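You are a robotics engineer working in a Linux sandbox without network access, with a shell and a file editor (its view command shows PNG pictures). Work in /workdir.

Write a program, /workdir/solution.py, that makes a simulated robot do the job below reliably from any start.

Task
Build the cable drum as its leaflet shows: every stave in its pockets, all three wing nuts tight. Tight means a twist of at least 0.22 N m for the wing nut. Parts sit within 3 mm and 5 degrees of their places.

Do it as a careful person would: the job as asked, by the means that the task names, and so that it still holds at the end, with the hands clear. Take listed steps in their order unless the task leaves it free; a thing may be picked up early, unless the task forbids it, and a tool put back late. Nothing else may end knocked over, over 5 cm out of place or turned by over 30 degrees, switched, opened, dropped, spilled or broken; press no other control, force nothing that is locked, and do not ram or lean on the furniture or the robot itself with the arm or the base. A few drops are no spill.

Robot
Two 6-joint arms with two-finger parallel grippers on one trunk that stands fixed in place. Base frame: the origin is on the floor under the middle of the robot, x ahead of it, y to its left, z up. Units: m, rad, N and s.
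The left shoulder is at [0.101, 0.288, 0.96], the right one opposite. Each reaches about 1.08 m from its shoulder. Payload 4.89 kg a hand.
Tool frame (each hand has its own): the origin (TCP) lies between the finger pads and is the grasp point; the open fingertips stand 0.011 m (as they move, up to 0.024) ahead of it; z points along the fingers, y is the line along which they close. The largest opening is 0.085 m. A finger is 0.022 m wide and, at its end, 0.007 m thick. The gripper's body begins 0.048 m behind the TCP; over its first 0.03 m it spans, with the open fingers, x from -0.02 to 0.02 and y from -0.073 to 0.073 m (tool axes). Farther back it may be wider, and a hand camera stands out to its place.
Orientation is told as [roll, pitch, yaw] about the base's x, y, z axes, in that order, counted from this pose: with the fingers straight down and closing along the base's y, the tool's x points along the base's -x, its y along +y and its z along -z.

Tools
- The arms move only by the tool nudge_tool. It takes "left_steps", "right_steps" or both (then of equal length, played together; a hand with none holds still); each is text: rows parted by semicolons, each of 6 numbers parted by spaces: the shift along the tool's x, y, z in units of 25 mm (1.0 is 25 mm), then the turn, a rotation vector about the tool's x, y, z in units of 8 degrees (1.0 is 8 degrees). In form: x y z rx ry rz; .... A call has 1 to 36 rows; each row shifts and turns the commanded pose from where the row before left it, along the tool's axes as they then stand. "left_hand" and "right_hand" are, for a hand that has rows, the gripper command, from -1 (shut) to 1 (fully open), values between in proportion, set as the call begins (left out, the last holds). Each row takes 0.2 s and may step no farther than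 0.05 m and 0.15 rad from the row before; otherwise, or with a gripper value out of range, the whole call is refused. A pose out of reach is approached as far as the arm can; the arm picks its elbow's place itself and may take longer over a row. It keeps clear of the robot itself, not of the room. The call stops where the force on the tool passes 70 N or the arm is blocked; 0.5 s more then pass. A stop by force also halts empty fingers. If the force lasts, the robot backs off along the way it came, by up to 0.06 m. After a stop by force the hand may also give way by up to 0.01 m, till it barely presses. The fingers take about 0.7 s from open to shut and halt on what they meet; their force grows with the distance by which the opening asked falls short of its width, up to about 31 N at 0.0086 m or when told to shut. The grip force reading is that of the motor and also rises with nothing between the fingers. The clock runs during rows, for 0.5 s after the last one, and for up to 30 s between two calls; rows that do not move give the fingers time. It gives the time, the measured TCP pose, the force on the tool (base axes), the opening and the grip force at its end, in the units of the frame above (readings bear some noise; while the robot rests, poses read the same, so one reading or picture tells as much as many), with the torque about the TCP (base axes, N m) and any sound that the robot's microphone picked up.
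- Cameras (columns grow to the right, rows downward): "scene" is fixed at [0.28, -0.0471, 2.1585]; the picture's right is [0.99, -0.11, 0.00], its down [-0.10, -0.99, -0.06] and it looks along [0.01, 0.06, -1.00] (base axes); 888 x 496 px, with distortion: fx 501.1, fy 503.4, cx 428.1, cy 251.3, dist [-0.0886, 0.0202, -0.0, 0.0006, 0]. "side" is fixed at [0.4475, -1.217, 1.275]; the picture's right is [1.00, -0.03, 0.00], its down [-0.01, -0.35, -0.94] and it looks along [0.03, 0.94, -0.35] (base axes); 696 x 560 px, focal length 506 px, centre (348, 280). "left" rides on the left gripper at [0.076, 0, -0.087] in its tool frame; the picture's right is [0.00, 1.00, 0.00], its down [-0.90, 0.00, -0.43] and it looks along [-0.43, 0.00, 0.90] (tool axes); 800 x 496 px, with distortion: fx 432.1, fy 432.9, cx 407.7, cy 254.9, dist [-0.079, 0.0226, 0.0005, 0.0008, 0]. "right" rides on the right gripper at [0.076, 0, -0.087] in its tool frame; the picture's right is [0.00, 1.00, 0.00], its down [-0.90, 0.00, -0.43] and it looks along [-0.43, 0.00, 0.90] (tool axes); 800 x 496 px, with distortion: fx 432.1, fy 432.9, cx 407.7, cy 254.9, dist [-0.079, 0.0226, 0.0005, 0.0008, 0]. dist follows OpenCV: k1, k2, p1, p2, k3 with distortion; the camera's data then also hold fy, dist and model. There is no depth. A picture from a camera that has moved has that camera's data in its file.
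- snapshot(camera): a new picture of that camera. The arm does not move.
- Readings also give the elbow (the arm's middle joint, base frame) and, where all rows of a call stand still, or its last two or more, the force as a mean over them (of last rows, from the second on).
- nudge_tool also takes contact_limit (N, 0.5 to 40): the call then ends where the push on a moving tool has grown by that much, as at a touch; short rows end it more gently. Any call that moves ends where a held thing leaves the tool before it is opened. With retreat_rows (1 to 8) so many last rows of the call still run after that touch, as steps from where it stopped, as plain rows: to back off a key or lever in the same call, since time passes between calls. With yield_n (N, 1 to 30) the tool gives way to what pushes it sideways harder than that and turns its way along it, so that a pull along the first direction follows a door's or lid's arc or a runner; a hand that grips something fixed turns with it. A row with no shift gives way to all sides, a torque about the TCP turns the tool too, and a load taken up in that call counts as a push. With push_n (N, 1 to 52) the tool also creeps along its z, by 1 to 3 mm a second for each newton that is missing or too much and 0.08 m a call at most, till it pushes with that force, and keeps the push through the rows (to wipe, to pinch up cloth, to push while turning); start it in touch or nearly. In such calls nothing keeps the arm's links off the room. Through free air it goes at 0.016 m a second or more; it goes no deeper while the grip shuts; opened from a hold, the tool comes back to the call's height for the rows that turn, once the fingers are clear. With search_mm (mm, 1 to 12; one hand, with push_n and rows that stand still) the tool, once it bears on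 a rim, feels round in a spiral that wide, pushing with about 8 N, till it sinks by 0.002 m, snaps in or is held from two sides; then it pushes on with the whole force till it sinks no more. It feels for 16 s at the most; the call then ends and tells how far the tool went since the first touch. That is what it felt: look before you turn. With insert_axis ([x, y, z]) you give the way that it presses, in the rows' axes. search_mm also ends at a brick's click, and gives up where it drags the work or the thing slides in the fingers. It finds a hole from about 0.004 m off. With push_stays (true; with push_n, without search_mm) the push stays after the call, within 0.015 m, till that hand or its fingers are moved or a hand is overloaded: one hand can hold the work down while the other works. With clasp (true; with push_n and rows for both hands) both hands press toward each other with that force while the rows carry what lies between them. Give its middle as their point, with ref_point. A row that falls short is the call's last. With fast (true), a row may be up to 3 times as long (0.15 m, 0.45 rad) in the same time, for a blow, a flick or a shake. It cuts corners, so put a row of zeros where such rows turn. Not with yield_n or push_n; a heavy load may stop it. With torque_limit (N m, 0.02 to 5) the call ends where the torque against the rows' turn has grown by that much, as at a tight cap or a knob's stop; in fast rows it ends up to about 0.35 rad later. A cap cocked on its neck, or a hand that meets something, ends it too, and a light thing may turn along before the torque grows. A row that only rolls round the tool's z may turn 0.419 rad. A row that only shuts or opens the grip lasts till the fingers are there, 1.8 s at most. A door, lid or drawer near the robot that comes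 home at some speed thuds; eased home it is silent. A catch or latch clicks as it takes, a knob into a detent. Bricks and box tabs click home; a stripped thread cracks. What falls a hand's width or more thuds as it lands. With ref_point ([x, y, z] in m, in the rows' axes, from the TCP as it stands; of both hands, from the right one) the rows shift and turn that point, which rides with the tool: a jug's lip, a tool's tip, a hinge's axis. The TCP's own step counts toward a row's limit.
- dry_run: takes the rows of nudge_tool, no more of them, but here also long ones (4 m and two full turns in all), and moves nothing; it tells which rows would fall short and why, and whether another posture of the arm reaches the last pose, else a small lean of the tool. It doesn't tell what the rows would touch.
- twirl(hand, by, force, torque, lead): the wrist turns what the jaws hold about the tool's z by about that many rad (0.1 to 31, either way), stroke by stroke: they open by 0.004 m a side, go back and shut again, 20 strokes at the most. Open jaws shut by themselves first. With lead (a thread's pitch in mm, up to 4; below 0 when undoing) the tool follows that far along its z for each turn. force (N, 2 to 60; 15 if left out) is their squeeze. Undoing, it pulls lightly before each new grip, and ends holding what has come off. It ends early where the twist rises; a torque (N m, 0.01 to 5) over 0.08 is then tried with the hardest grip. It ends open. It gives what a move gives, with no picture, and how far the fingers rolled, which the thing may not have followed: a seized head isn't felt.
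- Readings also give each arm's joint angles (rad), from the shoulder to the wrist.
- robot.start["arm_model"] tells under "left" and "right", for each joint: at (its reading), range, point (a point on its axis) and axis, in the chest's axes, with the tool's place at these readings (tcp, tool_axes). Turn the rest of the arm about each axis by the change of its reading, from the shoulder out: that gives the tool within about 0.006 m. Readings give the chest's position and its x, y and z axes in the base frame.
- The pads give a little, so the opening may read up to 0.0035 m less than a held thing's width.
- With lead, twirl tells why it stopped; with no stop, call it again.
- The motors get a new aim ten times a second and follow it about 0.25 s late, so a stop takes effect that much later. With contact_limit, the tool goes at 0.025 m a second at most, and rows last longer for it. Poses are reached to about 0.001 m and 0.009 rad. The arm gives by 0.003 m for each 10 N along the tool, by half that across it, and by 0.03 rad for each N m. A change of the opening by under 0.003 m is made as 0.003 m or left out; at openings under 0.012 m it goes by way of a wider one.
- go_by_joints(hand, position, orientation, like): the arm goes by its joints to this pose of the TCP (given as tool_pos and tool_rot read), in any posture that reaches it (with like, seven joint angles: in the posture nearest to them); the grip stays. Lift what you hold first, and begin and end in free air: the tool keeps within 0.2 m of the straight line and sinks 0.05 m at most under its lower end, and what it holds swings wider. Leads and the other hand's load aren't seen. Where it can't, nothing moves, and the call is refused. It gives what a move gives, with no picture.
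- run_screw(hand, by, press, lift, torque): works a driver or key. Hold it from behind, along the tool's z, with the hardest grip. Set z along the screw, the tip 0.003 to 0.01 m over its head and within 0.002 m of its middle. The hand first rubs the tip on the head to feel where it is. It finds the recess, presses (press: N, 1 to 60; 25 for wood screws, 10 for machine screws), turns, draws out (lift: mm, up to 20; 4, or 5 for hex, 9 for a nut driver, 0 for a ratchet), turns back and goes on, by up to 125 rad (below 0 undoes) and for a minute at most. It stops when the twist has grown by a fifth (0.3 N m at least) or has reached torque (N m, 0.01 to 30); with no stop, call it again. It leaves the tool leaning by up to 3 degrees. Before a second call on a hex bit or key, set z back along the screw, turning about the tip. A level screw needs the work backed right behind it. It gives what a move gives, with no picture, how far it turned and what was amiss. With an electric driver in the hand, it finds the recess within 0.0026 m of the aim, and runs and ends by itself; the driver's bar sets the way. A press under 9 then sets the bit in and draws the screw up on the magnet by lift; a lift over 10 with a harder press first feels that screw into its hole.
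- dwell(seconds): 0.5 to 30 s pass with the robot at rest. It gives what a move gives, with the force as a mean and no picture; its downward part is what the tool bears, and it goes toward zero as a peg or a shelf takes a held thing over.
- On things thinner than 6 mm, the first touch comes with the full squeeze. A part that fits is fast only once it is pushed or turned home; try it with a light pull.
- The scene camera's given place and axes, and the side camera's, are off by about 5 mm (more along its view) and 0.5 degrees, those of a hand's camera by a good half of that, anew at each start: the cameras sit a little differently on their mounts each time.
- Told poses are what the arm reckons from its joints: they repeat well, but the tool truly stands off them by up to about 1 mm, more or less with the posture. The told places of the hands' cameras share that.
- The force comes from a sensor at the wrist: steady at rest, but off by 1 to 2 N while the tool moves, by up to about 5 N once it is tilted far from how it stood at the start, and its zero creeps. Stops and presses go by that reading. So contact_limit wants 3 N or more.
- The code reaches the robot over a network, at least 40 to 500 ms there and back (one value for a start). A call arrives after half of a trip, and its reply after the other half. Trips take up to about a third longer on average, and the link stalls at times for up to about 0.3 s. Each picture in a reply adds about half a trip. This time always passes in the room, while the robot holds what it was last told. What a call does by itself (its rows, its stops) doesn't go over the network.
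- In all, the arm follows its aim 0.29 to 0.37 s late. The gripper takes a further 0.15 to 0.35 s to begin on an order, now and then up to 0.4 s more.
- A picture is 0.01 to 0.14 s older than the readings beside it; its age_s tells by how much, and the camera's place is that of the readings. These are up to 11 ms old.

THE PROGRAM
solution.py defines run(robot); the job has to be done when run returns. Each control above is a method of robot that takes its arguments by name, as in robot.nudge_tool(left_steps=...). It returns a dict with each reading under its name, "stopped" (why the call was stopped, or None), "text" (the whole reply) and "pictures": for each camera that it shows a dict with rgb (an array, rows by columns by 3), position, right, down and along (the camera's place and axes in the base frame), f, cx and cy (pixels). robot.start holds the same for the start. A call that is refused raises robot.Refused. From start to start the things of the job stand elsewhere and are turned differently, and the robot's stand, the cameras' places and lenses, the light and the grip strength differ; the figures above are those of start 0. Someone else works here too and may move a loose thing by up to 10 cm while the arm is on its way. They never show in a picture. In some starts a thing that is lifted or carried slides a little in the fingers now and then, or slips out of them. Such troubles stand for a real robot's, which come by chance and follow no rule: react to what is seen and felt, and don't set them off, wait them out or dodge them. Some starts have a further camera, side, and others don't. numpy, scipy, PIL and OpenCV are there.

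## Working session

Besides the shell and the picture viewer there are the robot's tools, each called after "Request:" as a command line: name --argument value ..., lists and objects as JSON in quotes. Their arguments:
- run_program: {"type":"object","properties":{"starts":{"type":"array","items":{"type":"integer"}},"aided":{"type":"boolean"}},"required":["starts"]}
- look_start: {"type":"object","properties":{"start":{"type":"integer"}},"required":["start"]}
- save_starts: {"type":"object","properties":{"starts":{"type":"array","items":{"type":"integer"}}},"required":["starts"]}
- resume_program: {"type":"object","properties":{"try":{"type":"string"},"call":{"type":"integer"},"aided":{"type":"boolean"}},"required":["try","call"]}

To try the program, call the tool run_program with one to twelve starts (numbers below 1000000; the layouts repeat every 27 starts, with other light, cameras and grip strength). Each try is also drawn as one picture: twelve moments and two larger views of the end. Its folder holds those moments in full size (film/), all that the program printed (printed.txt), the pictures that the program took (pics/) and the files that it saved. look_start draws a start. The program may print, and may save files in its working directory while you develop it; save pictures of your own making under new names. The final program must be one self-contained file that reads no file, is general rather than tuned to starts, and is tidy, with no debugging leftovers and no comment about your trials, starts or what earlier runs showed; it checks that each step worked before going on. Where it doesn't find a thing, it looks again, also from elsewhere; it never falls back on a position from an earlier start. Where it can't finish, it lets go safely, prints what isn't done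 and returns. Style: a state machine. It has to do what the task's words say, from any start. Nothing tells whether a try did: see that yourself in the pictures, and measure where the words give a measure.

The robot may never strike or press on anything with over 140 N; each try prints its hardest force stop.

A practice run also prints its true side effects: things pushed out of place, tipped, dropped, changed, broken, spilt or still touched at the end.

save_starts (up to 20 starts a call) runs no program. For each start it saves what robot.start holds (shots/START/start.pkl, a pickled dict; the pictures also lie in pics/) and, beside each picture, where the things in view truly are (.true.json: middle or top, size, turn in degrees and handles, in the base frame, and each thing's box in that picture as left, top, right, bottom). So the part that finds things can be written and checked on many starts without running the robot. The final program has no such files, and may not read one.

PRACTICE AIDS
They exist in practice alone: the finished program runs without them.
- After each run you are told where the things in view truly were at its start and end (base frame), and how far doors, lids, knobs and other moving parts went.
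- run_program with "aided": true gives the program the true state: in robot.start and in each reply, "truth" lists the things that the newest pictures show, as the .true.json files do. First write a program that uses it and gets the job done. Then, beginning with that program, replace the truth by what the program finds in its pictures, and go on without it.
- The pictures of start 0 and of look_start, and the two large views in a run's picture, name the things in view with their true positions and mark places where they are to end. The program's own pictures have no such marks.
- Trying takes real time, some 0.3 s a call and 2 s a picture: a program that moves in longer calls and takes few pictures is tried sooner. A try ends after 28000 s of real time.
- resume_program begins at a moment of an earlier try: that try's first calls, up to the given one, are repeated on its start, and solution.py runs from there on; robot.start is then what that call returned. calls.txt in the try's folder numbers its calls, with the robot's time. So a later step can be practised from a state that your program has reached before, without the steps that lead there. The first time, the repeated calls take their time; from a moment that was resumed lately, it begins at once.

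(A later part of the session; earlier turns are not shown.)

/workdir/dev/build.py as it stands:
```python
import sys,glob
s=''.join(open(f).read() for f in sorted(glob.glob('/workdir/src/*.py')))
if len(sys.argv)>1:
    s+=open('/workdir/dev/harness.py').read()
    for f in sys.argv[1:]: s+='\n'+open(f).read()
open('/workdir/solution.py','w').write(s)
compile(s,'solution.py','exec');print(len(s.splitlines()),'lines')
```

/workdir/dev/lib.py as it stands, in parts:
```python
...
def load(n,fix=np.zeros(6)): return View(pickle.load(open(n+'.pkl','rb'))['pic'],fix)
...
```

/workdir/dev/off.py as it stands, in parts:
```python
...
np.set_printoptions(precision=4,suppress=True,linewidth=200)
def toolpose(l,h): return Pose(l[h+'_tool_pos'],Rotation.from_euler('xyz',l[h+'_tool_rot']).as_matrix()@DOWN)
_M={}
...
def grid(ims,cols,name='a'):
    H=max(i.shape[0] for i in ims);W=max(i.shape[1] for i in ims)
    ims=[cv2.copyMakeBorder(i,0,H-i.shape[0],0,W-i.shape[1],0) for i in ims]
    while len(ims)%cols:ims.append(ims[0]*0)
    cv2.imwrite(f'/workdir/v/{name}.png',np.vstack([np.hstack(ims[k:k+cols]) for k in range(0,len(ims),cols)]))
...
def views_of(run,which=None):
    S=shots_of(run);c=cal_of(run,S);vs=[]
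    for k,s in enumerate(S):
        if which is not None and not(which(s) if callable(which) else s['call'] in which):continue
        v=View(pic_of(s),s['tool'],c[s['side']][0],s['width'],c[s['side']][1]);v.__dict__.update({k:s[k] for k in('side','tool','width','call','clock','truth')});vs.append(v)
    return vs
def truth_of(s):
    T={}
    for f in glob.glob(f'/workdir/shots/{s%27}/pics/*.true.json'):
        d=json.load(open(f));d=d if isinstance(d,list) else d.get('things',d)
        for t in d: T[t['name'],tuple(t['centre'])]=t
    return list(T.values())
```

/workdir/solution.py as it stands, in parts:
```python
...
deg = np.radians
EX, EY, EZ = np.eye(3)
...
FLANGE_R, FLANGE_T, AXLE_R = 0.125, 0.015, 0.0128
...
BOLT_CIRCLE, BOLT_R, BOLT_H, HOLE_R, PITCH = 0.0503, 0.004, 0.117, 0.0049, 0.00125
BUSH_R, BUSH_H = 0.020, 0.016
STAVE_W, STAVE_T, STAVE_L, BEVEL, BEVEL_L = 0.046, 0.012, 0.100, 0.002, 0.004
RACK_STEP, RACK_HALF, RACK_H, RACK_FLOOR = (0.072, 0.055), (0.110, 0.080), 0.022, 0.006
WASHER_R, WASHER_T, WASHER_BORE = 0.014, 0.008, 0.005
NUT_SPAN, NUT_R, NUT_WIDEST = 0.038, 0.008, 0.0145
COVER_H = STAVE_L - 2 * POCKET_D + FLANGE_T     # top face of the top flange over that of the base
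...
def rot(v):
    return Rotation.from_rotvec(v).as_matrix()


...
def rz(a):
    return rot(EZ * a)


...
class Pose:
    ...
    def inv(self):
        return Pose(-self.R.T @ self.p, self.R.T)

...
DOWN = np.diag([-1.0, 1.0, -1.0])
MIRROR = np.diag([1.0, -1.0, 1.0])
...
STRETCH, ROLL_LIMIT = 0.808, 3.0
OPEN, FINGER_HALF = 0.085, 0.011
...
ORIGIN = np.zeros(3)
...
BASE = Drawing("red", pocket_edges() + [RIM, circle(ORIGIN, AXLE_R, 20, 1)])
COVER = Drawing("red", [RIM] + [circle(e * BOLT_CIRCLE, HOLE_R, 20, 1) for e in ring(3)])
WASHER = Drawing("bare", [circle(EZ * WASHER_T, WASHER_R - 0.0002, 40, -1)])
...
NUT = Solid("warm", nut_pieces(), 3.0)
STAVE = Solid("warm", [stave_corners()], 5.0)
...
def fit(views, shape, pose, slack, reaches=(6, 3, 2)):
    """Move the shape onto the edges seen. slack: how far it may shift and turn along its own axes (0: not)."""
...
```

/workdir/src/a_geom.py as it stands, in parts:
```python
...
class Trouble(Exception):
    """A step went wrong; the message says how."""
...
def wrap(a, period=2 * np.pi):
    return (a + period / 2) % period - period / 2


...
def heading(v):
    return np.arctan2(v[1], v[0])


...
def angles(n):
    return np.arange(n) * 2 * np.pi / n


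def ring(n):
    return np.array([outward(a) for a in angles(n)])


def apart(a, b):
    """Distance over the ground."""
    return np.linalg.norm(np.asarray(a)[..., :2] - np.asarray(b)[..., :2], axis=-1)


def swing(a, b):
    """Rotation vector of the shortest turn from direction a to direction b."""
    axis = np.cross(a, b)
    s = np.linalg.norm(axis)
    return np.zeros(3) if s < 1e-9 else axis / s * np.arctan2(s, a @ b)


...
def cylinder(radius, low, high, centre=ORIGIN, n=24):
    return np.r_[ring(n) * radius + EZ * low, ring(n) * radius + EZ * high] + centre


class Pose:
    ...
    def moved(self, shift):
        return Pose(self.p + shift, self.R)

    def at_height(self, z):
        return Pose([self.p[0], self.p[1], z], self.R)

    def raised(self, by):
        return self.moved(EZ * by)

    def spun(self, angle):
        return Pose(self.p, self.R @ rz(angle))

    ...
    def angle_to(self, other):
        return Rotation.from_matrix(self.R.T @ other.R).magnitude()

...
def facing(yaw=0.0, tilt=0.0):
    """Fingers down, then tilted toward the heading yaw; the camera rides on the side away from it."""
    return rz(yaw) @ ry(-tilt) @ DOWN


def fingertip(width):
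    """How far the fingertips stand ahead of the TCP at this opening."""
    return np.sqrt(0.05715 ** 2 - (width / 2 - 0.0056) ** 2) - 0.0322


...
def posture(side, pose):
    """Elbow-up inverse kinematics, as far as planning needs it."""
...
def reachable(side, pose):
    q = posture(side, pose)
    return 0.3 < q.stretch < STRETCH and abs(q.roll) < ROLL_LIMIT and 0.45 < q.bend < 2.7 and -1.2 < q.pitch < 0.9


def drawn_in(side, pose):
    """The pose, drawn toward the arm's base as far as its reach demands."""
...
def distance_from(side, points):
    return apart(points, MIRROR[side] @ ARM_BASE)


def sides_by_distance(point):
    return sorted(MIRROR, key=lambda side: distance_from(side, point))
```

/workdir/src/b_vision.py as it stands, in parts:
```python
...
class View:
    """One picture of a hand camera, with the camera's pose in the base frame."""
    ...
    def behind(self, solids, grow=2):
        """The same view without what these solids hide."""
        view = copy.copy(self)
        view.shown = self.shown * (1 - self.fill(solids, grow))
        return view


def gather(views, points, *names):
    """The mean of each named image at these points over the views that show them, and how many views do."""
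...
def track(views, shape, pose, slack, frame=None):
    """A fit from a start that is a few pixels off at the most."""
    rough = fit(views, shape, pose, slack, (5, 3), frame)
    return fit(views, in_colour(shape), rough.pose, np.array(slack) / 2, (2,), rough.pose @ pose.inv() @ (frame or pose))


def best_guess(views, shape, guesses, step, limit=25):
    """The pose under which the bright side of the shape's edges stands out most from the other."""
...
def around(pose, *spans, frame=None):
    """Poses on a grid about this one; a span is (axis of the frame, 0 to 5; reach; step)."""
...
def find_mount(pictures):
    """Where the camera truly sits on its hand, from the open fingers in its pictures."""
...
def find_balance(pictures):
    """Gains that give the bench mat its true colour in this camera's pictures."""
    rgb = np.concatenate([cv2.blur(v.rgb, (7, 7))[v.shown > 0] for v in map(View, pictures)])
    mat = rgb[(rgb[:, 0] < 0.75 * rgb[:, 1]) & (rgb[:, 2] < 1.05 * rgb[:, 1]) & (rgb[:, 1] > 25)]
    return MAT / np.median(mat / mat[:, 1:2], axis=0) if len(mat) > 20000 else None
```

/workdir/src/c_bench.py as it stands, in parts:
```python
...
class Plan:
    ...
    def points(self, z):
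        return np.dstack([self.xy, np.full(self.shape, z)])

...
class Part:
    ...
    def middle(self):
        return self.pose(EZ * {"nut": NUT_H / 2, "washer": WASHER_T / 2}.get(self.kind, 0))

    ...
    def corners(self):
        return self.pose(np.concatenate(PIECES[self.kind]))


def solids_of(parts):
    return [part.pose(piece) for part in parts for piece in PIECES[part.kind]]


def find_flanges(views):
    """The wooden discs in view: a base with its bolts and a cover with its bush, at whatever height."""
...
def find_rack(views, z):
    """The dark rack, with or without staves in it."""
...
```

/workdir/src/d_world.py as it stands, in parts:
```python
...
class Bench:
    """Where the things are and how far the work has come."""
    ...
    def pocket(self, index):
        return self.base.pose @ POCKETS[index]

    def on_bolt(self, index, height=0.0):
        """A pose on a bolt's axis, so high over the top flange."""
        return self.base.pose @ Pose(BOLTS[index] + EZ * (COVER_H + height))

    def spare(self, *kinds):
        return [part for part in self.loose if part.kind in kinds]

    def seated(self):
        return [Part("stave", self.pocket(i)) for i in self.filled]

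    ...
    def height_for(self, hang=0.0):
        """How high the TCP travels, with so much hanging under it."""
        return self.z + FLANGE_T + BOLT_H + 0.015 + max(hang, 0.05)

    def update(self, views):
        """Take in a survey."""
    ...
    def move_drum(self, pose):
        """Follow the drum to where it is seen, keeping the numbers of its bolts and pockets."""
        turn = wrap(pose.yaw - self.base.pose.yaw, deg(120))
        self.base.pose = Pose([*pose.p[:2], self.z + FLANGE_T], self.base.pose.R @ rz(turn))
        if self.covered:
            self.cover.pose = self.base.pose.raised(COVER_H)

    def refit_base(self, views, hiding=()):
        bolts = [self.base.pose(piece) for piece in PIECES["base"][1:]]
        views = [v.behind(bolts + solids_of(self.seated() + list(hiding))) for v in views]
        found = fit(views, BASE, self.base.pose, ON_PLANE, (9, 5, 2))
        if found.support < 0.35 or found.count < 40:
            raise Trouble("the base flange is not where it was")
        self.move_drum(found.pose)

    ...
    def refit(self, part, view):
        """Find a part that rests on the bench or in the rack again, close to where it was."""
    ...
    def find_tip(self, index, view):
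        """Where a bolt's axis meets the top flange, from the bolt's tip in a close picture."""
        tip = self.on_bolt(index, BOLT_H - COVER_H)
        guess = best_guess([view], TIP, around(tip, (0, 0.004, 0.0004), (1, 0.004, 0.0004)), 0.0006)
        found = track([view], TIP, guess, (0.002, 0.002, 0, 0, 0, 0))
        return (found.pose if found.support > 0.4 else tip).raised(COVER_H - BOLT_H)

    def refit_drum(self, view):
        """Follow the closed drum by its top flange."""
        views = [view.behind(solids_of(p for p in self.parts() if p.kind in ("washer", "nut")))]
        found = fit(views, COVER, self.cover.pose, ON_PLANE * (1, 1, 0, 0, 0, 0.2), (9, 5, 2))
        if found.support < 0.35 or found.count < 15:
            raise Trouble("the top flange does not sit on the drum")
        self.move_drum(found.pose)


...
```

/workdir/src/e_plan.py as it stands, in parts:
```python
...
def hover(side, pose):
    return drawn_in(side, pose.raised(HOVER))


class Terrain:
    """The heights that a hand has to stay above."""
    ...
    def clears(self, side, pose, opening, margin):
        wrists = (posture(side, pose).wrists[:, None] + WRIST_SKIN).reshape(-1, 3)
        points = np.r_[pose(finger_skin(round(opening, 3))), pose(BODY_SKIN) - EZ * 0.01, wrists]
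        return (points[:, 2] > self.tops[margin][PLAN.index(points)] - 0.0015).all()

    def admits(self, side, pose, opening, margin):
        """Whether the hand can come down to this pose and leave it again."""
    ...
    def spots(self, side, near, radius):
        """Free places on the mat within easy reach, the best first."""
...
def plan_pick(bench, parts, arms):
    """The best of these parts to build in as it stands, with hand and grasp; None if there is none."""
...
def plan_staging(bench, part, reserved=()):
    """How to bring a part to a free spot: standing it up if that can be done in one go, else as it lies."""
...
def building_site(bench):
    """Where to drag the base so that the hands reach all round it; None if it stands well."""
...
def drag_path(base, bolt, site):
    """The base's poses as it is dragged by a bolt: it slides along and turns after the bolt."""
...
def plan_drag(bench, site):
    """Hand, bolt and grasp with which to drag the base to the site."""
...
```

```bash
cd /workdir && cat > src/f_arm.py <<'E'


# ---------------------------------------------------------------- moving an arm
Load = namedtuple("Load", "part held width origin")     # held: the part's pose in the tool frame
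IN_HAND = {"stave": (STAVE, (0.0015, 0.0003, 0.001, 0.003, 0.01, 0.005)),
           "cover": (COVER, (0.001, 0.0005, 0.0005, 0.005, 0.01, 0.02)),
           "washer": (WASHER, (0.001, 0.0005, 0.0003, 0.005, 0.02, 0)),
           "nut": (NUT, (0.001, 0.0005, 0.0003, 0.005, 0.02, 0.03))}


class Arm:
    def __init__(self, robot, side, readings):
        self.robot, self.side, self.readings = robot, side, readings
        self.mount = self.balance = self.load = None

    def reading(self, name):
        return self.readings[f"{self.side}_{name}"]

    @property
    def pose(self):
        return Pose(self.reading("tool_pos"), Rotation.from_euler("xyz", self.reading("tool_rot")).as_matrix() @ DOWN)

    @property
    def roll(self):
        return posture(self.side, self.pose).roll

    @property
    def twist(self):
        """Torque against a clockwise roll."""
        return -self.pose.R[:, 2] @ self.reading("wrist_torque")

    @property
    def carried(self):
        return self.pose @ self.load.held

    def holds(self, width):
        return width - 0.004 < self.reading("width") < width + 0.002

    def aim(self, goal):
        """The tool pose that brings the load to this pose."""
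        return goal @ self.load.held.inv()

    def line(self, start, goal, step):
        """Poses along a straight line, with the wrist rolling the way that its range allows."""
        lean = swing(start.R[:, 2], goal.R[:, 2])
        roll = heading(((rot(lean) @ start.R).T @ goal.R)[:, 0])
        by_wrist = posture(self.side, goal).roll - posture(self.side, start).roll
        roll += 2 * np.pi * np.round((by_wrist - roll) / (2 * np.pi))
        count = int(np.ceil(max(1, np.linalg.norm(goal.p - start.p) / step, np.hypot(np.linalg.norm(lean), roll) / 0.14)))
        return [Pose(start.p + (goal.p - start.p) * t, rot(lean * t) @ start.R @ rz(roll * t))
                for t in np.arange(1, count + 1) / count]

    def play(self, poses, opening=None, **limits):
        """Send the poses as rows. True if one of the limits ended the move; any other stop is trouble."""
        hand = {} if opening is None else {self.side + "_hand": float(np.clip(2 * opening / OPEN - 1, -1, 1))}
        for first in range(0, len(poses), 36):
            batch = poses[first:first + 36]
            steps = [a.inv() @ b for a, b in zip([self.pose] + batch, batch)]
            rows = [np.r_[s.p / 0.025, Rotation.from_matrix(s.R).as_rotvec() / deg(8)] for s in steps]
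            text = ";".join(" ".join(f"{v:.5f}" for v in row) for row in rows)
            self.readings.update(self.robot.nudge_tool(**{self.side + "_steps": text}, **hand, **limits))
            if self.load and not self.holds(self.load.width):
                raise Trouble(f"the {self.load.part.kind} has slipped")
            if self.readings["stopped"] and not limits:
                raise Trouble(self.readings["stopped"])
            if self.readings["stopped"]:
                return True
        return False

    def move(self, goal, opening=None, step=0.04):
        self.play(self.line(self.pose, goal, step) + [goal], opening)

    def settle(self, goal, within=0.0004):
        """Go to a pose and correct the landing."""
        for _ in range(3):
            if apart(self.pose.p, goal.p) < within and abs(self.pose.p[2] - goal.p[2]) < 0.001 and self.pose.angle_to(goal) < 0.008:
                break
            self.move(goal)

    def travel(self, goal, height, opening=None):
        """Up to the height, across, and down to the goal."""
        up, over = (drawn_in(self.side, p.at_height(max(p.p[2], height))) for p in (self.pose, goal))
        way = [self.pose] + [up, up] * int(up.p[2] > self.pose.p[2] + 0.003)
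        way += [drawn_in(self.side, p) for p in self.line(up, over, 0.04)]
        way += [over] * int(over.p[2] > goal.p[2] + 0.003) + [goal, goal]
        self.play([p for a, b in zip(way, way[1:]) for p in self.line(a, b, 0.045)], opening)
        if np.linalg.norm(self.pose.p - goal.p) > 0.004 or self.pose.angle_to(goal) > 0.03:
            self.move(goal)
        if np.linalg.norm(self.pose.p - goal.p) > 0.004:
            raise Trouble(f"the {self.side} hand fell short")

    def feel(self, goal, force, step=0.003):
        """Go slowly; True if the tool touched something on the way."""
        return self.play(self.line(self.pose, goal, step) + [goal], contact_limit=force)

    def lower(self, goal):
        """Bring the open fingers down round a part."""
        if self.feel(goal, 6, 0.005):
            if self.pose.p[2] > goal.p[2] + 0.0025:
                raise Trouble("the fingers met something on their way down")
            goal = goal.at_height(self.pose.p[2] + 0.0007)
        self.settle(goal, 0.0007)

    def grip(self, opening):
        self.play([self.pose], opening)

    def let_go(self, play=0.012):
        self.load = None
        self.grip(self.reading("width") + play)
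        self.move(hover(self.side, self.pose))

    def turn(self, angle, opening=None, **limits):
        """Set the fingers, then roll about the tool's axis."""
        count = int(np.ceil(abs(angle) / 0.41))
        return self.play([self.pose.spun(angle * k / count) for k in range(opening is None, count + 1)], opening, **limits)

    def shoot(self):
        return self.robot.snapshot(camera=self.side)["pictures"][self.side], self.pose, self.reading("width")

    def view(self, shot):
        picture, pose, width = shot
        return View(picture, pose, self.mount, width, self.balance)

    def look(self):
        return self.view(self.shoot())

    def calibrate(self, pictures):
        self.mount, self.balance = find_mount(pictures), find_balance(pictures)
        if self.mount is None or self.balance is None:
            self.mount = None
            raise Trouble(f"the {self.side} camera could not be calibrated")

    def check_load(self, view):
        """See how the load sits between the fingers, in case it has slid."""
        shape, slack = IN_HAND[self.load.part.kind]
        pads = self.pose @ Pose(EZ * 0.015)
        found = track([view], shape, self.carried, slack, pads)
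        if found.support < 0.7:
            slides = around(self.carried, (0, 0.006, 0.001), (2, 0.009, 0.0015), (4, deg(16), deg(2)), frame=pads)
            other = track([view], shape, best_guess([view], shape, slides, 0.0008), np.array(slack) * (2, 1, 4, 1, 4, 2), pads)
            found = other if other.support > found.support + 0.15 else found
        if found.support < 0.35:
            raise Trouble(f"the {self.load.part.kind} sits badly in the fingers")
        self.load = self.load._replace(held=self.pose.inv() @ found.pose)
E
cat > src/g_job.py <<'E'


# ---------------------------------------------------------------- the job
class State(Enum):
    SURVEY = auto()
    CHOOSE = auto()
    STAGE = auto()
    MOVE_BASE = auto()
    SET_STAVE = auto()
    SET_COVER = auto()
    SET_WASHER = auto()
    START_NUT = auto()
    TIGHTEN_NUT = auto()
    INSPECT = auto()
    RECOVER = auto()
    FINISH = auto()
    END = auto()


PARK = {side: Pose(flip @ (0.48, -0.42, 1.06), DOWN) for side, flip in MIRROR.items()}
# Where the hands look from: x, y, z, then heading and tilt in degrees. The rounds take turns.
ROUNDS = [{"right": [(0.68, -0.14, 1.08, 0, 0), (0.8, -0.2, 1.08, 0, 8), (0.68, -0.4, 1.08, 0, 0)],
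           "left": [(0.68, 0.4, 1.08, 0, 0), (0.86, 0.36, 1.08, 0, 8), (0.82, 0.12, 1.08, 0, 15), (0.68, 0.12, 1.08, 0, 0)]},
          {"right": [(0.74, -0.46, 1.06, 20, 5), (0.86, -0.3, 1.06, 20, 15), (0.8, -0.06, 1.06, 10, 18), (0.64, -0.24, 1.06, 0, 0)],
           "left": [(0.74, 0.46, 1.06, -20, 5), (0.92, 0.3, 1.06, 0, 22), (0.76, 0.02, 1.06, -10, 10), (0.62, 0.24, 1.06, 0, 0)]}]
TIGHT = 0.3                     # N m; the task asks for 0.22
MOST_TROUBLES, MOST_STEPS = 14, 220


def probes(*radii):
    """Shifts for feeling out a hole: none, then rings of growing size."""
    return [ORIGIN] + [e * r for r in radii for e in ring(round(6 * r / radii[0]))]


class Job:
    def __init__(self, robot):
        readings = dict(robot.start)
        self.robot = robot
        self.arms = {side: Arm(robot, side, readings) for side in MIRROR}
        self.bench = Bench()
        self.transfer = None
        self.surveys = self.troubles = self.steps = 0
        self.done = False

    def step(self, state):
        self.steps += 1
        try:
            return getattr(self, state.name.lower())()
        except (Trouble, self.robot.Refused) as trouble:
            print(f"{state.name}: {trouble}")
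            self.troubles += 1
            if state is State.FINISH:
                return State.END
            return State.RECOVER if self.troubles <= MOST_TROUBLES else State.FINISH

    # ------------------------------------------------------------ shared actions
    def travel(self, arm, goal, opening=None):
        hang = arm.pose.p[2] - Part(arm.load.part.kind, arm.carried).corners[:, 2].min() if arm.load else 0
        arm.travel(goal, PARK[arm.side].p[2] if self.bench.z is None else self.bench.height_for(hang), opening)

    def park(self, arm):
        if apart(arm.pose.p, PARK[arm.side].p) > 0.02:
            self.travel(arm, PARK[arm.side])

    def use(self, side):
        """This arm, with the other one out of its way."""
        for arm in self.arms.values():
            if arm.side != side and distance_from(side, arm.pose.p) < 0.9 or arm.side != side and arm.pose.p[0] > 0.56:
                self.park(arm)
        return self.arms[side]

    def take(self, transfer):
        """Look at the part from just above, close on it and lift it clear."""
        side, part, grasp, _ = transfer
        arm = self.use(side)
        self.travel(arm, hover(side, grasp.tool), grasp.opening)
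        before, part.pose = Part(part.kind, part.pose), self.bench.refit(part, arm.look())
        turn = Rotation.from_matrix(part.pose.R @ before.pose.R.T).as_rotvec()[2]
        tool = Pose(part.middle, rz(turn)) @ grasp.tool.moved(-before.middle)
        arm.lower(tool)
        arm.grip(0)
        if not arm.holds(grasp.width):
            raise Trouble(f"the fingers missed the {part.kind}")
        held = tool.inv() @ part.pose
        held.p[::2] = (arm.pose.inv() @ part.pose).p[::2]
        arm.load = Load(part, held, grasp.width, part.pose)
        if part in self.bench.loose:
            self.bench.loose.remove(part)
        arm.move(hover(side, arm.pose), step=0.02)
        return arm

    def seat(self, arm, goal, entry, force, shifts):
        """Lower the load into its place; where it catches on the way in, try again a little to the side."""
        for shift in shifts:
            aim = arm.aim(goal.moved(shift))
            arm.settle(aim.raised(entry), 0.0006)
            touched = arm.feel(aim.raised(-0.004), force)
            if touched and arm.carried.p[2] < goal.p[2] + 0.0035:
                return
            arm.move(arm.pose.at_height(aim.p[2] + entry), step=0.01)
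        raise Trouble(f"the {arm.load.part.kind} does not go into its place")

    def set_down(self, arm, goal):
        """Put the load on the bench or into the rack."""
        part = arm.load.part
        self.travel(arm, hover(arm.side, arm.aim(goal)))
        arm.move(drawn_in(arm.side, arm.aim(goal).raised(0.012)), step=0.015)
        arm.feel(arm.aim(goal).raised(-0.003), 5)
        if arm.carried.p[2] > goal.p[2] + 0.005:
            raise Trouble(f"something is in the way of the {part.kind}")
        part.pose = Pose([*arm.carried.p[:2], goal.p[2]], goal.R)
        if part is not self.bench.cover:
            self.bench.loose.append(part)
        arm.move(arm.pose.raised(0.0005))
        arm.let_go()

    def feel_bench(self):
        """Touch the mat with the fingertips to learn its height."""
        side = sides_by_distance(self.bench.rack.middle)[0]
        terrain = Terrain(self.bench)
        for spot in terrain.spots(side, self.bench.base.middle, 0.01):
            tool = Pose(spot + EZ * fingertip(0.02), DOWN)
            if terrain.admits(side, tool, 0.02, MARGINS[0]):
                arm = self.use(side)
                self.travel(arm, tool.raised(0.02), 0.02)
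                touched = arm.feel(tool.raised(-0.01), 4, 0.002)
                z = arm.pose.p[2] - fingertip(arm.reading("width"))
                arm.move(hover(side, arm.pose))
                if touched and abs(z - spot[2]) < 0.006:
                    self.bench.z, self.bench.z_felt = z, True
                    return
        raise Trouble("the bench top could not be felt")

    # ------------------------------------------------------------ states
    def survey(self):
        vantages, views = ROUNDS[self.surveys % len(ROUNDS)], []
        self.surveys += 1
        for side in vantages:
            arm, shots = self.use(side), []
            for x, y, z, yaw, tilt in vantages[side]:
                self.travel(arm, drawn_in(side, Pose((x, y, z), facing(deg(yaw), deg(tilt)))), OPEN)
                shots.append(arm.shoot())
            if arm.mount is None:
                arm.calibrate([shot[0] for shot in shots])
            views += map(arm.view, shots)
        self.bench.update(views)
        if not self.bench.z_felt:
            self.feel_bench()
            self.bench.update(views)
        return State.CHOOSE

    def choose(self):
        """The next step in the leaflet's order."""
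        bench = self.bench
        if self.steps > MOST_STEPS:
            return State.FINISH
        if not bench.filled:
            site = building_site(bench)
            if self.plan_clearing(bench.base.middle if site is None else site):
                return State.STAGE
            if site is not None:
                return State.MOVE_BASE
        if len(bench.filled) < len(POCKETS):
            return self.fetch("stave", State.SET_STAVE)
        if not bench.covered:
            self.transfer = plan_pick(bench, [bench.cover], self.arms)
            if self.transfer is None:
                raise Trouble("no hand can get at the top flange")
            return State.SET_COVER
        if len(bench.washered) < len(BOLTS):
            return self.fetch("washer", State.SET_WASHER)
        if bench.nutted - bench.tight:
            return State.TIGHTEN_NUT
        if len(bench.nutted) < len(BOLTS):
            return self.fetch("nut", State.START_NUT)
        return State.INSPECT

    def plan_clearing(self, site):
        """Plan to move a small part out of the base's way, or from where the drum would shut it in."""
        track_of_base = np.linspace(self.bench.base.middle, site, 12)
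        reserved = [cylinder(FLANGE_R, 0, COVER_H, site)] + [cylinder(FLANGE_R + 0.01, -FLANGE_T, 0, p) for p in track_of_base]
        for part in sorted(self.bench.spare("washer", "nut"), key=lambda p: apart(p.middle, site)):
            near = apart(part.middle, site) < FLANGE_R + (0.05 if part.kind == "washer" else 0.075)
            if near or apart(track_of_base, part.middle).min() < FLANGE_R + 0.032 < apart(self.bench.base.middle, part.middle) + 0.002:
                self.transfer = plan_staging(self.bench, part, reserved)
                if self.transfer:
                    return True
        return False

    def fetch(self, kind, then):
        """Plan to pick a part of this kind, or first to bring one to where it can be picked."""
        parts = sorted(self.bench.spare(kind), key=lambda p: distance_from(sides_by_distance(p.middle)[0], p.middle))
        self.transfer = plan_pick(self.bench, parts, self.arms)
        if self.transfer:
            return then
        for part in parts:
            self.transfer = plan_staging(self.bench, part)
            if self.transfer:
                return State.STAGE
        raise Trouble(f"no {kind} is in sight and in reach")

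    def stage(self):
        self.set_down(self.take(self.transfer), self.transfer.goal)
        return State.CHOOSE

    def move_base(self):
        """Drag the base by one of its bolts."""
        bench = self.bench
        site = building_site(bench)
        side, bolt, R = plan_drag(bench, site)
        arm = self.use(side)

        def tool_at(base):
            return Pose(base(bolt + EZ * (BOLT_H - 0.022)) - R[:, 2] * 0.002, R)

        self.travel(arm, drawn_in(side, tool_at(bench.base.pose).raised(0.07)), 0.034)
        bench.refit_base([arm.look()])
        arm.lower(tool_at(bench.base.pose))
        arm.grip(0)
        if not arm.holds(2 * BOLT_R):
            raise Trouble("the fingers missed the bolt")
        path = drag_path(bench.base.pose, bolt, site)
        if arm.play([tool_at(pose).at_height(arm.pose.p[2]) for pose in path[1:] + path[-1:]]) or not arm.holds(2 * BOLT_R):
            raise Trouble("the base flange did not follow")
        arm.grip(0.034)
        arm.move(arm.pose.raised(0.09))
        views = [arm.look()]
        guesses = around(path[-1], (0, 0.021, 0.003), (1, 0.021, 0.003), (5, deg(16), deg(2)))
        bench.base.pose = best_guess(views, BASE, guesses, 0.003, 60)
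        bench.refit_base(views)
        return State.CHOOSE

    def set_stave(self):
        """Staves go in side by side round the ring, with the camera on the side that is still open."""
        bench = self.bench
        side = self.transfer.side
        first = min(range(9), key=lambda i: abs(wrap(heading(bench.pocket(i).p - bench.base.middle) + np.pi / 2)))
        index = next((i for i in range(9) if i not in bench.filled and (i - 1) % 9 in bench.filled), first)
        arm = self.take(self.transfer)

        def goal():
            return bench.pocket(index).spun(flip)

        def cost(turn):
            tool = arm.aim(bench.pocket(index).spun(turn))
            ahead = tool.R[:, 0] @ bench.pocket(index).R[:, 0] > 0
            return (abs(posture(side, tool).roll) > ROLL_LIMIT - 0.1, not ahead)

        flip = min(angles(2), key=cost)
        self.travel(arm, drawn_in(side, arm.aim(goal().at_height(bench.height_for(STAVE_L) - STAVE_L / 2))))
        for _ in range(2):
            view = arm.look()
            in_front = [p for p in bench.seated() if p.middle[2] > arm.carried.p[2] - 0.08 and arm.pose.inv()(p.middle)[0] > 0]
            if not in_front:
                arm.check_load(view)
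            bench.refit_base([view], [Part("stave", arm.carried)])
            arm.move(arm.aim(goal()).at_height(arm.pose.p[2])) if False else None
            arm.move(arm.aim(goal().raised(0.02)), step=0.03)
        self.seat(arm, goal(), 0.013, 8, probes(0.002))
        bench.filled.add(index)
        arm.let_go(0.014)
        return State.CHOOSE

    def set_cover(self):
        bench = self.bench
        arm = self.use(self.transfer.side)
        self.travel(arm, Pose(bench.base.middle + EX * 0.045, DOWN).at_height(bench.height_for()), OPEN)
        bench.refit_base([arm.look()])
        self.take(self.transfer)
        goal = min((bench.base.pose.spun(a).raised(COVER_H) for a in angles(3)), key=arm.carried.angle_to)
        entry = BOLT_H - COVER_H + FLANGE_T + 0.004
        self.travel(arm, arm.aim(goal.raised(entry + 0.012)))
        arm.check_load(arm.look())
        self.seat(arm, goal, entry, 10, probes(0.0017, 0.0034))
        arm.let_go(0.016)
        bench.covered = True
        bench.move_drum(bench.base.pose)
        self.travel(arm, Pose(bench.base.middle + EX * 0.02, DOWN).at_height(bench.height_for()), OPEN)
        bench.refit_drum(arm.look())
        return State.CHOOSE

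    def over_bolt(self, arm, index, spins):
        """Hold the load over a bolt in the first of these turns that the wrist allows; gives the load's pose on the top flange."""
        bench = self.bench
        over = BOLT_H - COVER_H + 0.03
        spin = next(a for a in spins if reachable(arm.side, arm.aim(bench.on_bolt(index, over).spun(a))))
        self.travel(arm, arm.aim(bench.on_bolt(index, over).spun(spin)))
        view = arm.look()
        arm.check_load(view)
        view = view.behind(solids_of([Part(arm.load.part.kind, arm.carried)]), 1)
        return bench.find_tip(index, view).spun(spin)

    def set_washer(self):
        """The fingers close along the rim, clear of the bush."""
        bench = self.bench
        index = min(set(range(3)) - bench.washered)
        arm = self.take(self.transfer)
        camera = (arm.load.held.inv().R)[:, 0]
        inward = heading(-BOLTS[index]) - heading(camera)
        goal = self.over_bolt(arm, index, inward + deg([0, 25, -25, 50, -50]))
        self.seat(arm, goal, BOLT_H - COVER_H + 0.003, 5, probes(0.0015, 0.003))
        bench.washered.add(index)
        arm.let_go(0.01)
        return State.CHOOSE

    def start_nut(self):
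        """Feel for where the nut sinks onto the bolt's tip, and give it its first turn."""
        bench = self.bench
        index = min(set(range(3)) - bench.nutted)
        arm = self.take(self.transfer)
        spins = sorted(angles(48), key=lambda a: abs(posture(arm.side, arm.aim(bench.on_bolt(index).spun(a))).roll + ROLL_LIMIT - 0.2))
        on_tip = self.over_bolt(arm, index, spins).raised(BOLT_H - COVER_H)
        top = -np.inf
        for shift in [on_tip.R[:, 0] * 0.003] + probes(0.0011, 0.0022):
            aim = arm.aim(on_tip.moved(shift))
            arm.settle(aim.raised(0.003))
            if not arm.feel(aim.raised(-0.007), 4, 0.002):
                raise Trouble("the nut met no bolt")
            if arm.pose.p[2] < top - 0.0016:
                break
            top = max(top, arm.pose.p[2])
            arm.move(arm.pose.at_height(aim.p[2] + 0.003))
        else:
            raise Trouble("the nut does not sink onto the bolt")
        nut = Pose(arm.carried.p, on_tip.R).raised(-0.0006)
        turns = np.arange(0, ROLL_LIMIT - 0.15 - arm.roll, 0.135)
        if arm.play([arm.aim(nut.spun(-a).raised(-a * PITCH / (2 * np.pi))) for a in turns], torque_limit=0.15):
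            raise Trouble("the nut jams on the bolt")
        bench.nutted.add(index)
        arm.let_go(0.01)
        return State.CHOOSE

    def tighten_nut(self):
        """Half turns by the wing tips, with the fingertips just over the bush, until the twist is reached."""
        bench = self.bench
        index = min(bench.nutted - bench.tight)
        place = bench.on_bolt(index, BUSH_H + 0.0035 + fingertip(NUT_SPAN))
        arm = self.use(min(MIRROR, key=lambda side: apart(self.arms[side].pose.p, place.p)))
        opening = NUT_SPAN + 0.01
        if apart(arm.pose.p, place.p) > 0.01:
            self.travel(arm, Pose(place.p, DOWN).raised(HOVER), opening)
        nut = bench.find_nut(index, arm.look())
        tools = [Pose([*nut.p[:2], place.p[2]], facing(nut.yaw + np.pi / 2 + a)) for a in angles(2)]
        tool = min(tools, key=lambda t: abs(posture(arm.side, t).roll - (ROLL_LIMIT - 0.15 - 1.5 * np.pi)))
        arm.move(tool.at_height(arm.pose.p[2]))
        arm.lower(tool)
        stroke = ROLL_LIMIT - 0.15 - arm.roll
        for _ in range(18):
            idle = arm.twist
            resisted = arm.turn(stroke, 0, torque_limit=TIGHT - 0.05)
            if not arm.holds(NUT_SPAN):
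                raise Trouble("the fingers slipped off the wings")
            while resisted and arm.twist - idle < TIGHT and arm.roll < ROLL_LIMIT - 0.15 and arm.holds(NUT_SPAN):
                arm.turn(0.15)
            if arm.twist - idle >= TIGHT:
                break
            stroke = ROLL_LIMIT - 0.15 - arm.roll + np.pi
            arm.turn(-np.pi, opening)
            arm.settle(Pose(tool.p, facing(arm.pose.yaw + np.pi)), 0.0006)
        else:
            raise Trouble("the nut does not get tight")
        arm.let_go(0.01)
        if bench.find_nut(index, arm.look()).p[2] > bench.on_bolt(index, WASHER_T).p[2] + 0.003:
            raise Trouble("the nut is tight before it is down")
        bench.tight.add(index)
        return State.CHOOSE

    def inspect(self):
        self.done = True
        return State.FINISH

    def recover(self):
        """Put back what a hand still holds, get clear and look at everything anew."""
        for arm in self.arms.values():
            if arm.load and arm.holds(arm.load.width):
                arm.move(hover(arm.side, arm.pose), step=0.02)
                self.set_down(arm, arm.load.origin)
            elif self.bench.z and arm.pose.p[2] < self.bench.height_for() - 0.01:
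                arm.let_go()
            arm.load = None
        return State.SURVEY

    def finish(self):
        for arm in self.arms.values():
            self.park(arm)
        bench = self.bench
        print("The drum is built." if self.done else
              f"Not done: {9 - len(bench.filled)} staves, {1 - bench.covered} top flange, {3 - len(bench.washered)} washers "
              f"and {3 - len(bench.nutted)} nuts are not in place; {3 - len(bench.tight)} nuts are not tight.")
        return State.END


def run(robot):
    job, state = Job(robot), State.SURVEY
    while state is not State.END:
        state = job.step(state)
E
cat >> src/d_world.py <<'E'
E
python3 - <<'E'
p='/workdir/src/d_world.py';s=open(p).read()
s=s.replace('''    def refit_drum(self, view):''','''    def find_nut(self, index, view):
        """The pose of the nut on a bolt."""
        guesses = around(self.on_bolt(index, WASHER_T + 0.003), (0, 0.002, 0.001), (1, 0.002, 0.001), (2, 0.004, 0.002))
        turns = [best_guess([view], NUT, [g.spun(a) for g in guesses], 0.001) for a in angles(36)[:18]]
        found = max((fit([view], NUT, t, (0.001, 0.001, 0.003, 0, 0, 0.1), (4,)) for t in turns), key=lambda f: f.count)
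        found = track([view], NUT, found.pose, (0.001, 0.001, 0.002, 0, 0, 0.1))
        if found.support < 0.5:
            raise Trouble("no nut is seen on the bolt")
        return found.pose

    def refit_drum(self, view):''')
open(p,'w').write(s)
E
cat > dev/harness.py <<'E'


# ======== development harness
import pickle as _pk, os as _os, time as _time, json as _json, sys as _sys, traceback as _tb
np.set_printoptions(precision=4, suppress=True, linewidth=200)
def show(p): return (p.p*1000).round(1),np.degrees(Rotation.from_matrix(p.R).as_euler('xyz')).round(1)
class Logged:
    def __init__(s, robot):
        s._r=robot; s.start=robot.start; s.n=0; s.last=robot.start; s.Refused=robot.Refused; s.pics=0
        s.f=open('log.pkl','wb'); _pk.dump(('start',{},{k:v for k,v in robot.start.items() if k!='pictures'}),s.f); s.f.flush()
    def __getattr__(s, name):
        def f(**k):
            r=getattr(s._r,name)(**k); s.n+=1
            q=dict(r); q['pictures']={c:{a:b for a,b in p.items() if a!='rgb'} for c,p in (r.get('pictures') or {}).items()}
            _pk.dump((name,k,q),s.f); s.f.flush(); s.last=r
            return r
        return f
def tell(a,tag=''):
    r=a.readings;h=a.side
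    print(tag,(a.pose.p*1000).round(1),r[h+'_tool_rot'],'F',r[h+'_contact_force'],'T',r[h+'_wrist_torque'],'w',r[h+'_width'],r[h+'_finger_force'],'t',r['clock'],str(r['stopped'])[:60])
_DBG=None
def dbg(*a): print(*a,file=_DBG or _sys.stdout,flush=True)
def _plain(x):
    if isinstance(x,Pose): return ('#pose',x.p,x.R)
    if isinstance(x,Part): return ('#part',x.kind,_plain(x.pose))
    if isinstance(x,list): return [_plain(v) for v in x]
    return x
def _unplain(x):
    if isinstance(x,tuple) and x[0]=='#pose': return Pose(x[1],x[2])
    if isinstance(x,tuple) and x[0]=='#part': return Part(x[1],_unplain(x[2]))
    if isinstance(x,list): return [_unplain(v) for v in x]
    return x
def save_job(job,state,name):
    import gzip
    d=dict(state=state.name,bench={k:_plain(v) for k,v in job.bench.__dict__.items()},arms={h:(_plain(a.mount),a.balance) for h,a in job.arms.items()},
           readings={k:v for k,v in job.arms['left'].readings.items() if k!='pictures'},job={k:v for k,v in job.__dict__.items() if isinstance(v,(int,bool))})
    _pk.dump(d,gzip.open(name,'wb',1))
def load_job(job,name):
    import gzip
    d=_pk.load(gzip.open(name,'rb'))
    job.bench.__dict__.update({k:_unplain(v) for k,v in d['bench'].items()});job.__dict__.update(d['job'])
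    for h,(m,b) in d['arms'].items(): job.arms[h].mount,job.arms[h].balance=_unplain(m),b
    job.arms['left'].readings.update(d['readings'])
    return State[d['state']]
def _wrap(owner,name,after):
    f=getattr(owner,name) if owner else globals()[name]
    def g(*a,**k):
        r=f(*a,**k);after(r,*a,**k);return r
    if owner: setattr(owner,name,g)
    else: globals()[name]=g
def instrument(robot):
    n=lambda:f'[{robot.n}]'
    _wrap(None,'track',lambda r,views,shape,pose,*a,**k:dbg('    ',n(),'track',_sys._getframe(2).f_code.co_name,'d',((r.pose.p-pose.p)*1000).round(1),'ang %.1f'%np.degrees(r.pose.angle_to(pose)),'sup %.2f'%r.support,r.count))
    _wrap(Arm,'check_load',lambda r,a,v:dbg('    ',n(),'held',*show(a.load.held)))
    _wrap(Arm,'feel',lambda r,a,g,*x:dbg('    ',n(),'feel',r,'off',((a.pose.p-g.p)*1000).round(1),'F',a.reading('contact_force'),'w',a.reading('width'),'load',(a.carried.p*1000).round(1) if a.load else ''))
    _wrap(Arm,'turn',lambda r,a,ang,op=None,**k:dbg('    ',n(),'turn %.2f'%ang,r,'roll %.2f twist %.2f'%(a.roll,a.twist),'F',a.reading('contact_force'),'w',a.reading('width'),(a.pose.p*1000).round(1)) if ang>0 else None)
    _wrap(Bench,'move_drum',lambda r,b,p:dbg('    ',n(),'drum',*show(b.base.pose)))
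    _wrap(Bench,'refit',lambda r,b,p,v:dbg('    ',n(),'refit',p.kind,'moved',((r.p-p.pose.p)*1000).round(1),'to',*show(r)))
    _wrap(Bench,'find_nut',lambda r,b,i,v:dbg('    ',n(),'nut on bolt',((r.p-b.on_bolt(i,WASHER_T).p)*1000).round(1),show(r)[1]))
    _wrap(Bench,'find_tip',lambda r,b,i,v:dbg('    ',n(),'tip',((r.p-b.on_bolt(i).p)*1000).round(1)))
    _wrap(Bench,'update',lambda r,b,v:dbg('    ',n(),'z %.1f'%(b.z*1000),*[f"\n        {p.kind} {show(Pose(p.middle,p.pose.R))}" for p in b.parts() if p.kind!='stave' or not p.upright],'\n        staves',len(b.spare('stave')),b.filled))
def run(robot):
    global _DBG
    _DBG=open('debug.txt','w')
    robot=Logged(robot);instrument(robot)
    job,state=Job(robot),State.SURVEY
    if robot.start.get('clock',1)>0.5: state=load_job(job,RESUME)
    t0=_time.time()
    while state is not State.END and not STOP(job,state):
        if state in(State.CHOOSE,State.SURVEY): save_job(job,state,f'state_{robot.n}.gz')
        else:
            t=job.transfer
            dbg(f'[{robot.n}]',state.name,'t',job.arms['left'].readings['clock'],'real %d'%(_time.time()-t0),*((t.side,t.part.kind,show(t.part.pose)[0],'grasp',*show(t.grasp.tool),*(('goal',*show(t.goal)) if t.goal else ())) if t and state.name in('STAGE','SET_STAVE','SET_COVER','SET_WASHER','START_NUT') else ()))
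        k=job.troubles
        import io,contextlib
        o=io.StringIO()
        try:
            with contextlib.redirect_stdout(o): state=job.step(state)
        except Exception:
            dbg(_tb.format_exc());print(_tb.format_exc()[-900:]);break
        if o.getvalue(): dbg('!!',f'[{robot.n}]',o.getvalue().strip());print(f'[{robot.n}]',o.getvalue().strip()[:200])
    print('t',job.arms['left'].readings['clock'],'real %d'%(_time.time()-t0))
E
cat > dev/cfg.py <<'E'
RESUME=None
def STOP(job,state): return job.troubles>3
E
python3 dev/build.py dev/cfg.py
```

```text
1619 lines
```

```bash
cd /workdir && cat > dev/fake.py <<'E'
exec(open('/workdir/dev/off.py').read())
import gzip,traceback
_h=open('/workdir/dev/harness.py').read();exec(_h[_h.index('def _plain'):_h.index('def save_job')])
def surveyed(s,fresh=False):
    f=f'/workdir/runs/009_start{s}/bench.gz';b=Bench()
    if fresh or not os.path.exists(f):
        b.update(views_of(f'009_start{s}'));pickle.dump({k:_plain(v) for k,v in b.__dict__.items()},gzip.open(f,'wb',1))
    b.__dict__.update({k:_unplain(v) for k,v in pickle.load(gzip.open(f,'rb')).items()});b.z_felt=True
    return b
class Fake:
    class Refused(Exception):pass
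    def __init__(s):
        s.start={};s.t=0;s.P={};s.job=None;s.warn={};s.state=None
        for h in MIRROR:s.set(h,Pose(MIRROR[h]@(0.53,-0.4,1.05),DOWN));s.start[h+'_width']=OPEN;s.start[h+'_wrist_torque']=np.zeros(3)
    def set(s,h,p):
        s.P[h]=p;s.start[h+'_tool_pos']=p.p;s.start[h+'_tool_rot']=Rotation.from_matrix(p.R@DOWN).as_euler('xyz')
    def nudge_tool(s,**k):
        h='left' if 'left_steps' in k else 'right';p=s.P[h];rows=np.array([[float(x) for x in r.split()] for r in k[h+'_steps'].split(';')])
        if h+'_hand' in k:
            w=(k[h+'_hand']+1)/2*OPEN;s.start[h+'_width']=w if w>0 else (s.job.transfer.grasp.width if s.state.name in('STAGE','SET_STAVE','SET_COVER','SET_WASHER','START_NUT') else 0.038 if s.state.name=='TIGHTEN_NUT' else 0.008);s.t+=0.7
        T=s.terrain
        for r in rows:
            d,a=r[:3]*0.025,r[3:]*deg(8)
            assert np.linalg.norm(d)<=0.05 and (np.linalg.norm(a)<=0.15 or np.abs(r[:5]).max()<1e-9 and abs(a[2])<0.419),r
            p=p@Pose(d,rot(a));q=posture(h,p)
            if q.stretch>0.814 or abs(q.roll)>3.0 or not 0.4<q.bend<2.75 or not -1.3<q.pitch<1.0: s.warn[s.job.steps,s.state.name,'reach']=np.round(q[:4],3)
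            if T and not T.clears(h,p.raised(0.004),s.start[h+'_width'],0.0015): s.warn[s.job.steps,s.state.name,'hit']=p.p.round(3)
        s.t+=0.2*len(rows)+0.8;s.set(h,p);s.start['stopped']=None;s.start['clock']=s.t
        return s.start
Arm.look=lambda a:None
Arm.check_load=lambda a,v:None
def _feel(a,goal,force,step=0.003):
    if step==0.005: a.play(a.line(a.pose,goal,step));return False
    if step==0.002:
        a.n=getattr(a,'n',0)+1;goal=goal.raised(0.007 if a.n%2 else 0.0045)
    else: goal=goal.raised(0.0035)
    a.play(a.line(a.pose,goal,step));return True
Arm.feel=_feel
Bench.refit=lambda b,p,v:p.pose
Bench.refit_base=lambda b,*a:None
Bench.refit_drum=lambda b,*a:None
Bench.find_tip=lambda b,i,v:b.on_bolt(i)
View.behind_=View.behind
class NoView:
    def behind(s,*a):return s
Arm.look=lambda a:NoView()
def _tn(j): j.bench.tight|=j.bench.nutted;j.robot.t+=80;return State.CHOOSE
Job.tighten_nut=_tn
_bg=best_guess
def best_guess(views,shape,guesses,*a): return guesses[len(guesses)//2] if isinstance(views[0],NoView) else _bg(views,shape,guesses,*a)
def play(b,verbose=True):
    r=Fake();j=Job(r);r.job=j;j.bench=b;state=State.CHOOSE;out=[];t0=time.time()
    while state is not State.END:
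        r.state=state;t=j.transfer
        r.terrain=None if state in(State.CHOOSE,) else Terrain(b,b.base if state is State.MOVE_BASE else t.part if t else None)
        if state is State.RECOVER: out.append('FAIL');break
        if state is State.STAGE:
            pl=t.goal@t.part.pose.inv()@t.grasp.tool
            out.append(f"{t.side[0]}:{t.part.kind}({t.part.middle[0]*1000:.0f},{t.part.middle[1]*1000:.0f})t{np.degrees(np.arcsin(-t.grasp.tool.R[2,0])):.0f}>({t.goal.p[0]*1000:.0f},{t.goal.p[1]*1000:.0f})t{np.degrees(np.arcsin(-pl.R[2,0])):.0f}{'U' if t.goal.lean<0.3 else 'L'}")
        elif state is State.MOVE_BASE: out.append('BASE>%s'%(building_site(b)[:2]*1000).round())
        elif state in(State.SET_COVER,State.SET_WASHER,State.START_NUT): out.append(t.side[0]+':'+state.name.split('_')[1])
        state=j.step(state)
    print(' '.join(out),'t %.0f real %.0f'%(r.t,time.time()-t0),r.warn or '')
if __name__=='__main__':
    for s in map(int,sys.argv[1:]):
        b=surveyed(s);print('== start',s,'z',round(b.z,4),'rack',*show(b.rack.pose),[len(b.spare(k)) for k in('stave','washer','nut')],'table',PLAN.xy[b.table].min(0),PLAN.xy[b.table].max(0))
        try: play(b)
        except Exception: traceback.print_exc()
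E
timeout 550 python3 dev/fake.py 1 3 11
```

```text
== start 1 z 0.738 rack [875.34 234.67 738.  ] [ 0.    0.   89.88] [9, 0, 3] table [ 0.59  -0.646] [1.298 0.548]
CHOOSE: no washer is in sight and in reach
r:nut(633,-32)t-50>(646,-272)t38U l:nut(717,105)t30>(670,320)t-58U BASE>[722.  -2.] r:COVER FAIL t 330 real 2 {(8, 'SET_STAVE', 'hit'): array([ 0.734, -0.076,  0.844]), (12, 'SET_STAVE', 'hit'): array([ 0.797, -0.003,  0.844]), (14, 'SET_STAVE', 'hit'): array([0.781, 0.045, 0.844]), (18, 'SET_STAVE', 'hit'): array([0.686, 0.064, 0.844]), (20, 'SET_STAVE', 'hit'): array([0.652, 0.025, 0.844]), (24, 'SET_STAVE', 'hit'): array([ 0.683, -0.067,  0.844])}
== start 3 z 0.741 rack [874.85 233.35 741.  ] [ 0.    0.   89.88] [9, 3, 3] table [ 0.59  -0.644] [1.298 0.548]
CHOOSE: no nut is in sight and in reach
l:nut(720,107)t-50>(674,284)t39U r:washer(645,-129)t-0>(648,-252)t-0U BASE>[724.   0.] r:COVER r:WASHER l:WASHER l:washer(991,174)t-15>(878,398)t-15U l:WASHER l:NUT l:nut(755,251)t-0>(738,273)t0L l:nut(744,264)t30>(744,264)t-59U l:NUT FAIL t 703 real 3 {(8, 'SET_STAVE', 'hit'): array([ 0.72 , -0.075,  0.848]), (10, 'SET_STAVE', 'hit'): array([ 0.769, -0.06 ,  0.848]), (14, 'SET_STAVE', 'hit'): array([0.791, 0.034, 0.848]), (16, 'SET_STAVE', 'hit'): array([0.753, 0.069, 0.848]), (20, 'SET_STAVE', 'hit'): array([0.661, 0.041, 0.848]), (22, 'SET_STAVE', 'hit'): array([ 0.649, -0.009,  0.848])}
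== start 11 z 0.7387 rack [909.06 300.12 738.72] [   0.      0.   -179.96] [1, 0, 3] table [ 0.59  -0.546] [1.298 0.648]
CHOOSE: no stave is in sight and in reach
BASE>[752.  48.] FAIL t 42 real 0 {(4, 'SET_STAVE', 'hit'): array([ 0.769, -0.025,  0.845])}
```

```bash
cd /workdir && cat > /tmp/t8.py <<'E'
exec(open('/workdir/dev/off.py').read())
for s in (11,1):
    vs=views_of(f'009_start{s}');F=find_flanges(vs);z=F['base'].p[2]-FLANGE_T
    V=[v.behind(solids_of([Part(k,p) for k,p in F.items()])) for v in vs]
    R=find_rack(V,z);print(show(R))
    for t in truth_of(s):
        if 'washer' in t['name']:
            print(t['centre'],[(round(f.support,2),f.count) for f in (fit([v],WASHER_ON_MAT,Pose([*t['centre'][:2],z]),(0.004,0.004,0,0,0,0)) for v in V)])
    grey, mat, count = gather(V, ROUGH.points(z + RACK_H), "is_grey", "is_mat")
    dark = (grey > 0.3) & (gather(V, ROUGH.points(z + RACK_H), "bare")[0] < 45)
    taken = ((mat < 0.5) & (count > 0)).astype(np.float32)
    if s==11:ims=[]
    ims.append(cv2.resize((np.dstack([dark,taken,mat*.5])*255).astype(np.uint8)[::-1,::-1],None,fx=3,fy=3,interpolation=0))
grid(ims,2)
E
python3 /tmp/t8.py
```

```text
(array([909.06, 300.12, 738.72]), array([   0.  ,    0.  , -179.96]))
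[0.732, 0.224, 0.744] [(0.54, 15), (0.0, 0), (0.0, 0), (0.38, 10), (0.0, 0), (0.0, 0), (0.65, 17)]
[0.678, 0.263, 0.744] [(0.11, 1), (0.0, 0), (0.0, 0), (0.62, 16), (0.0, 0), (0.0, 0), (0.54, 14)]
[0.752, 0.4, 0.744] [(0.0, 0), (0.0, 0), (0.0, 0), (0.65, 17), (0.0, 0), (0.0, 0), (0.58, 15)]
(array([875.34, 234.67, 738.  ]), array([ 0.  ,  0.  , 89.88]))
[0.677, 0.247, 0.744] [(0.93, 14), (0.0, 0), (0.0, 0), (0.65, 17), (0.0, 0), (0.0, 0), (0.69, 18)]
[0.77, 0.229, 0.744] [(0.54, 15), (0.0, 0), (0.0, 0), (0.38, 10), (0.0, 0), (0.0, 0), (0.5, 13)]
[0.914, 0.09, 0.744] [(0.5, 4), (0.54, 14), (0.0, 0), (0.37, 10), (0.38, 10), (0.62, 16), (0.58, 15)]
```

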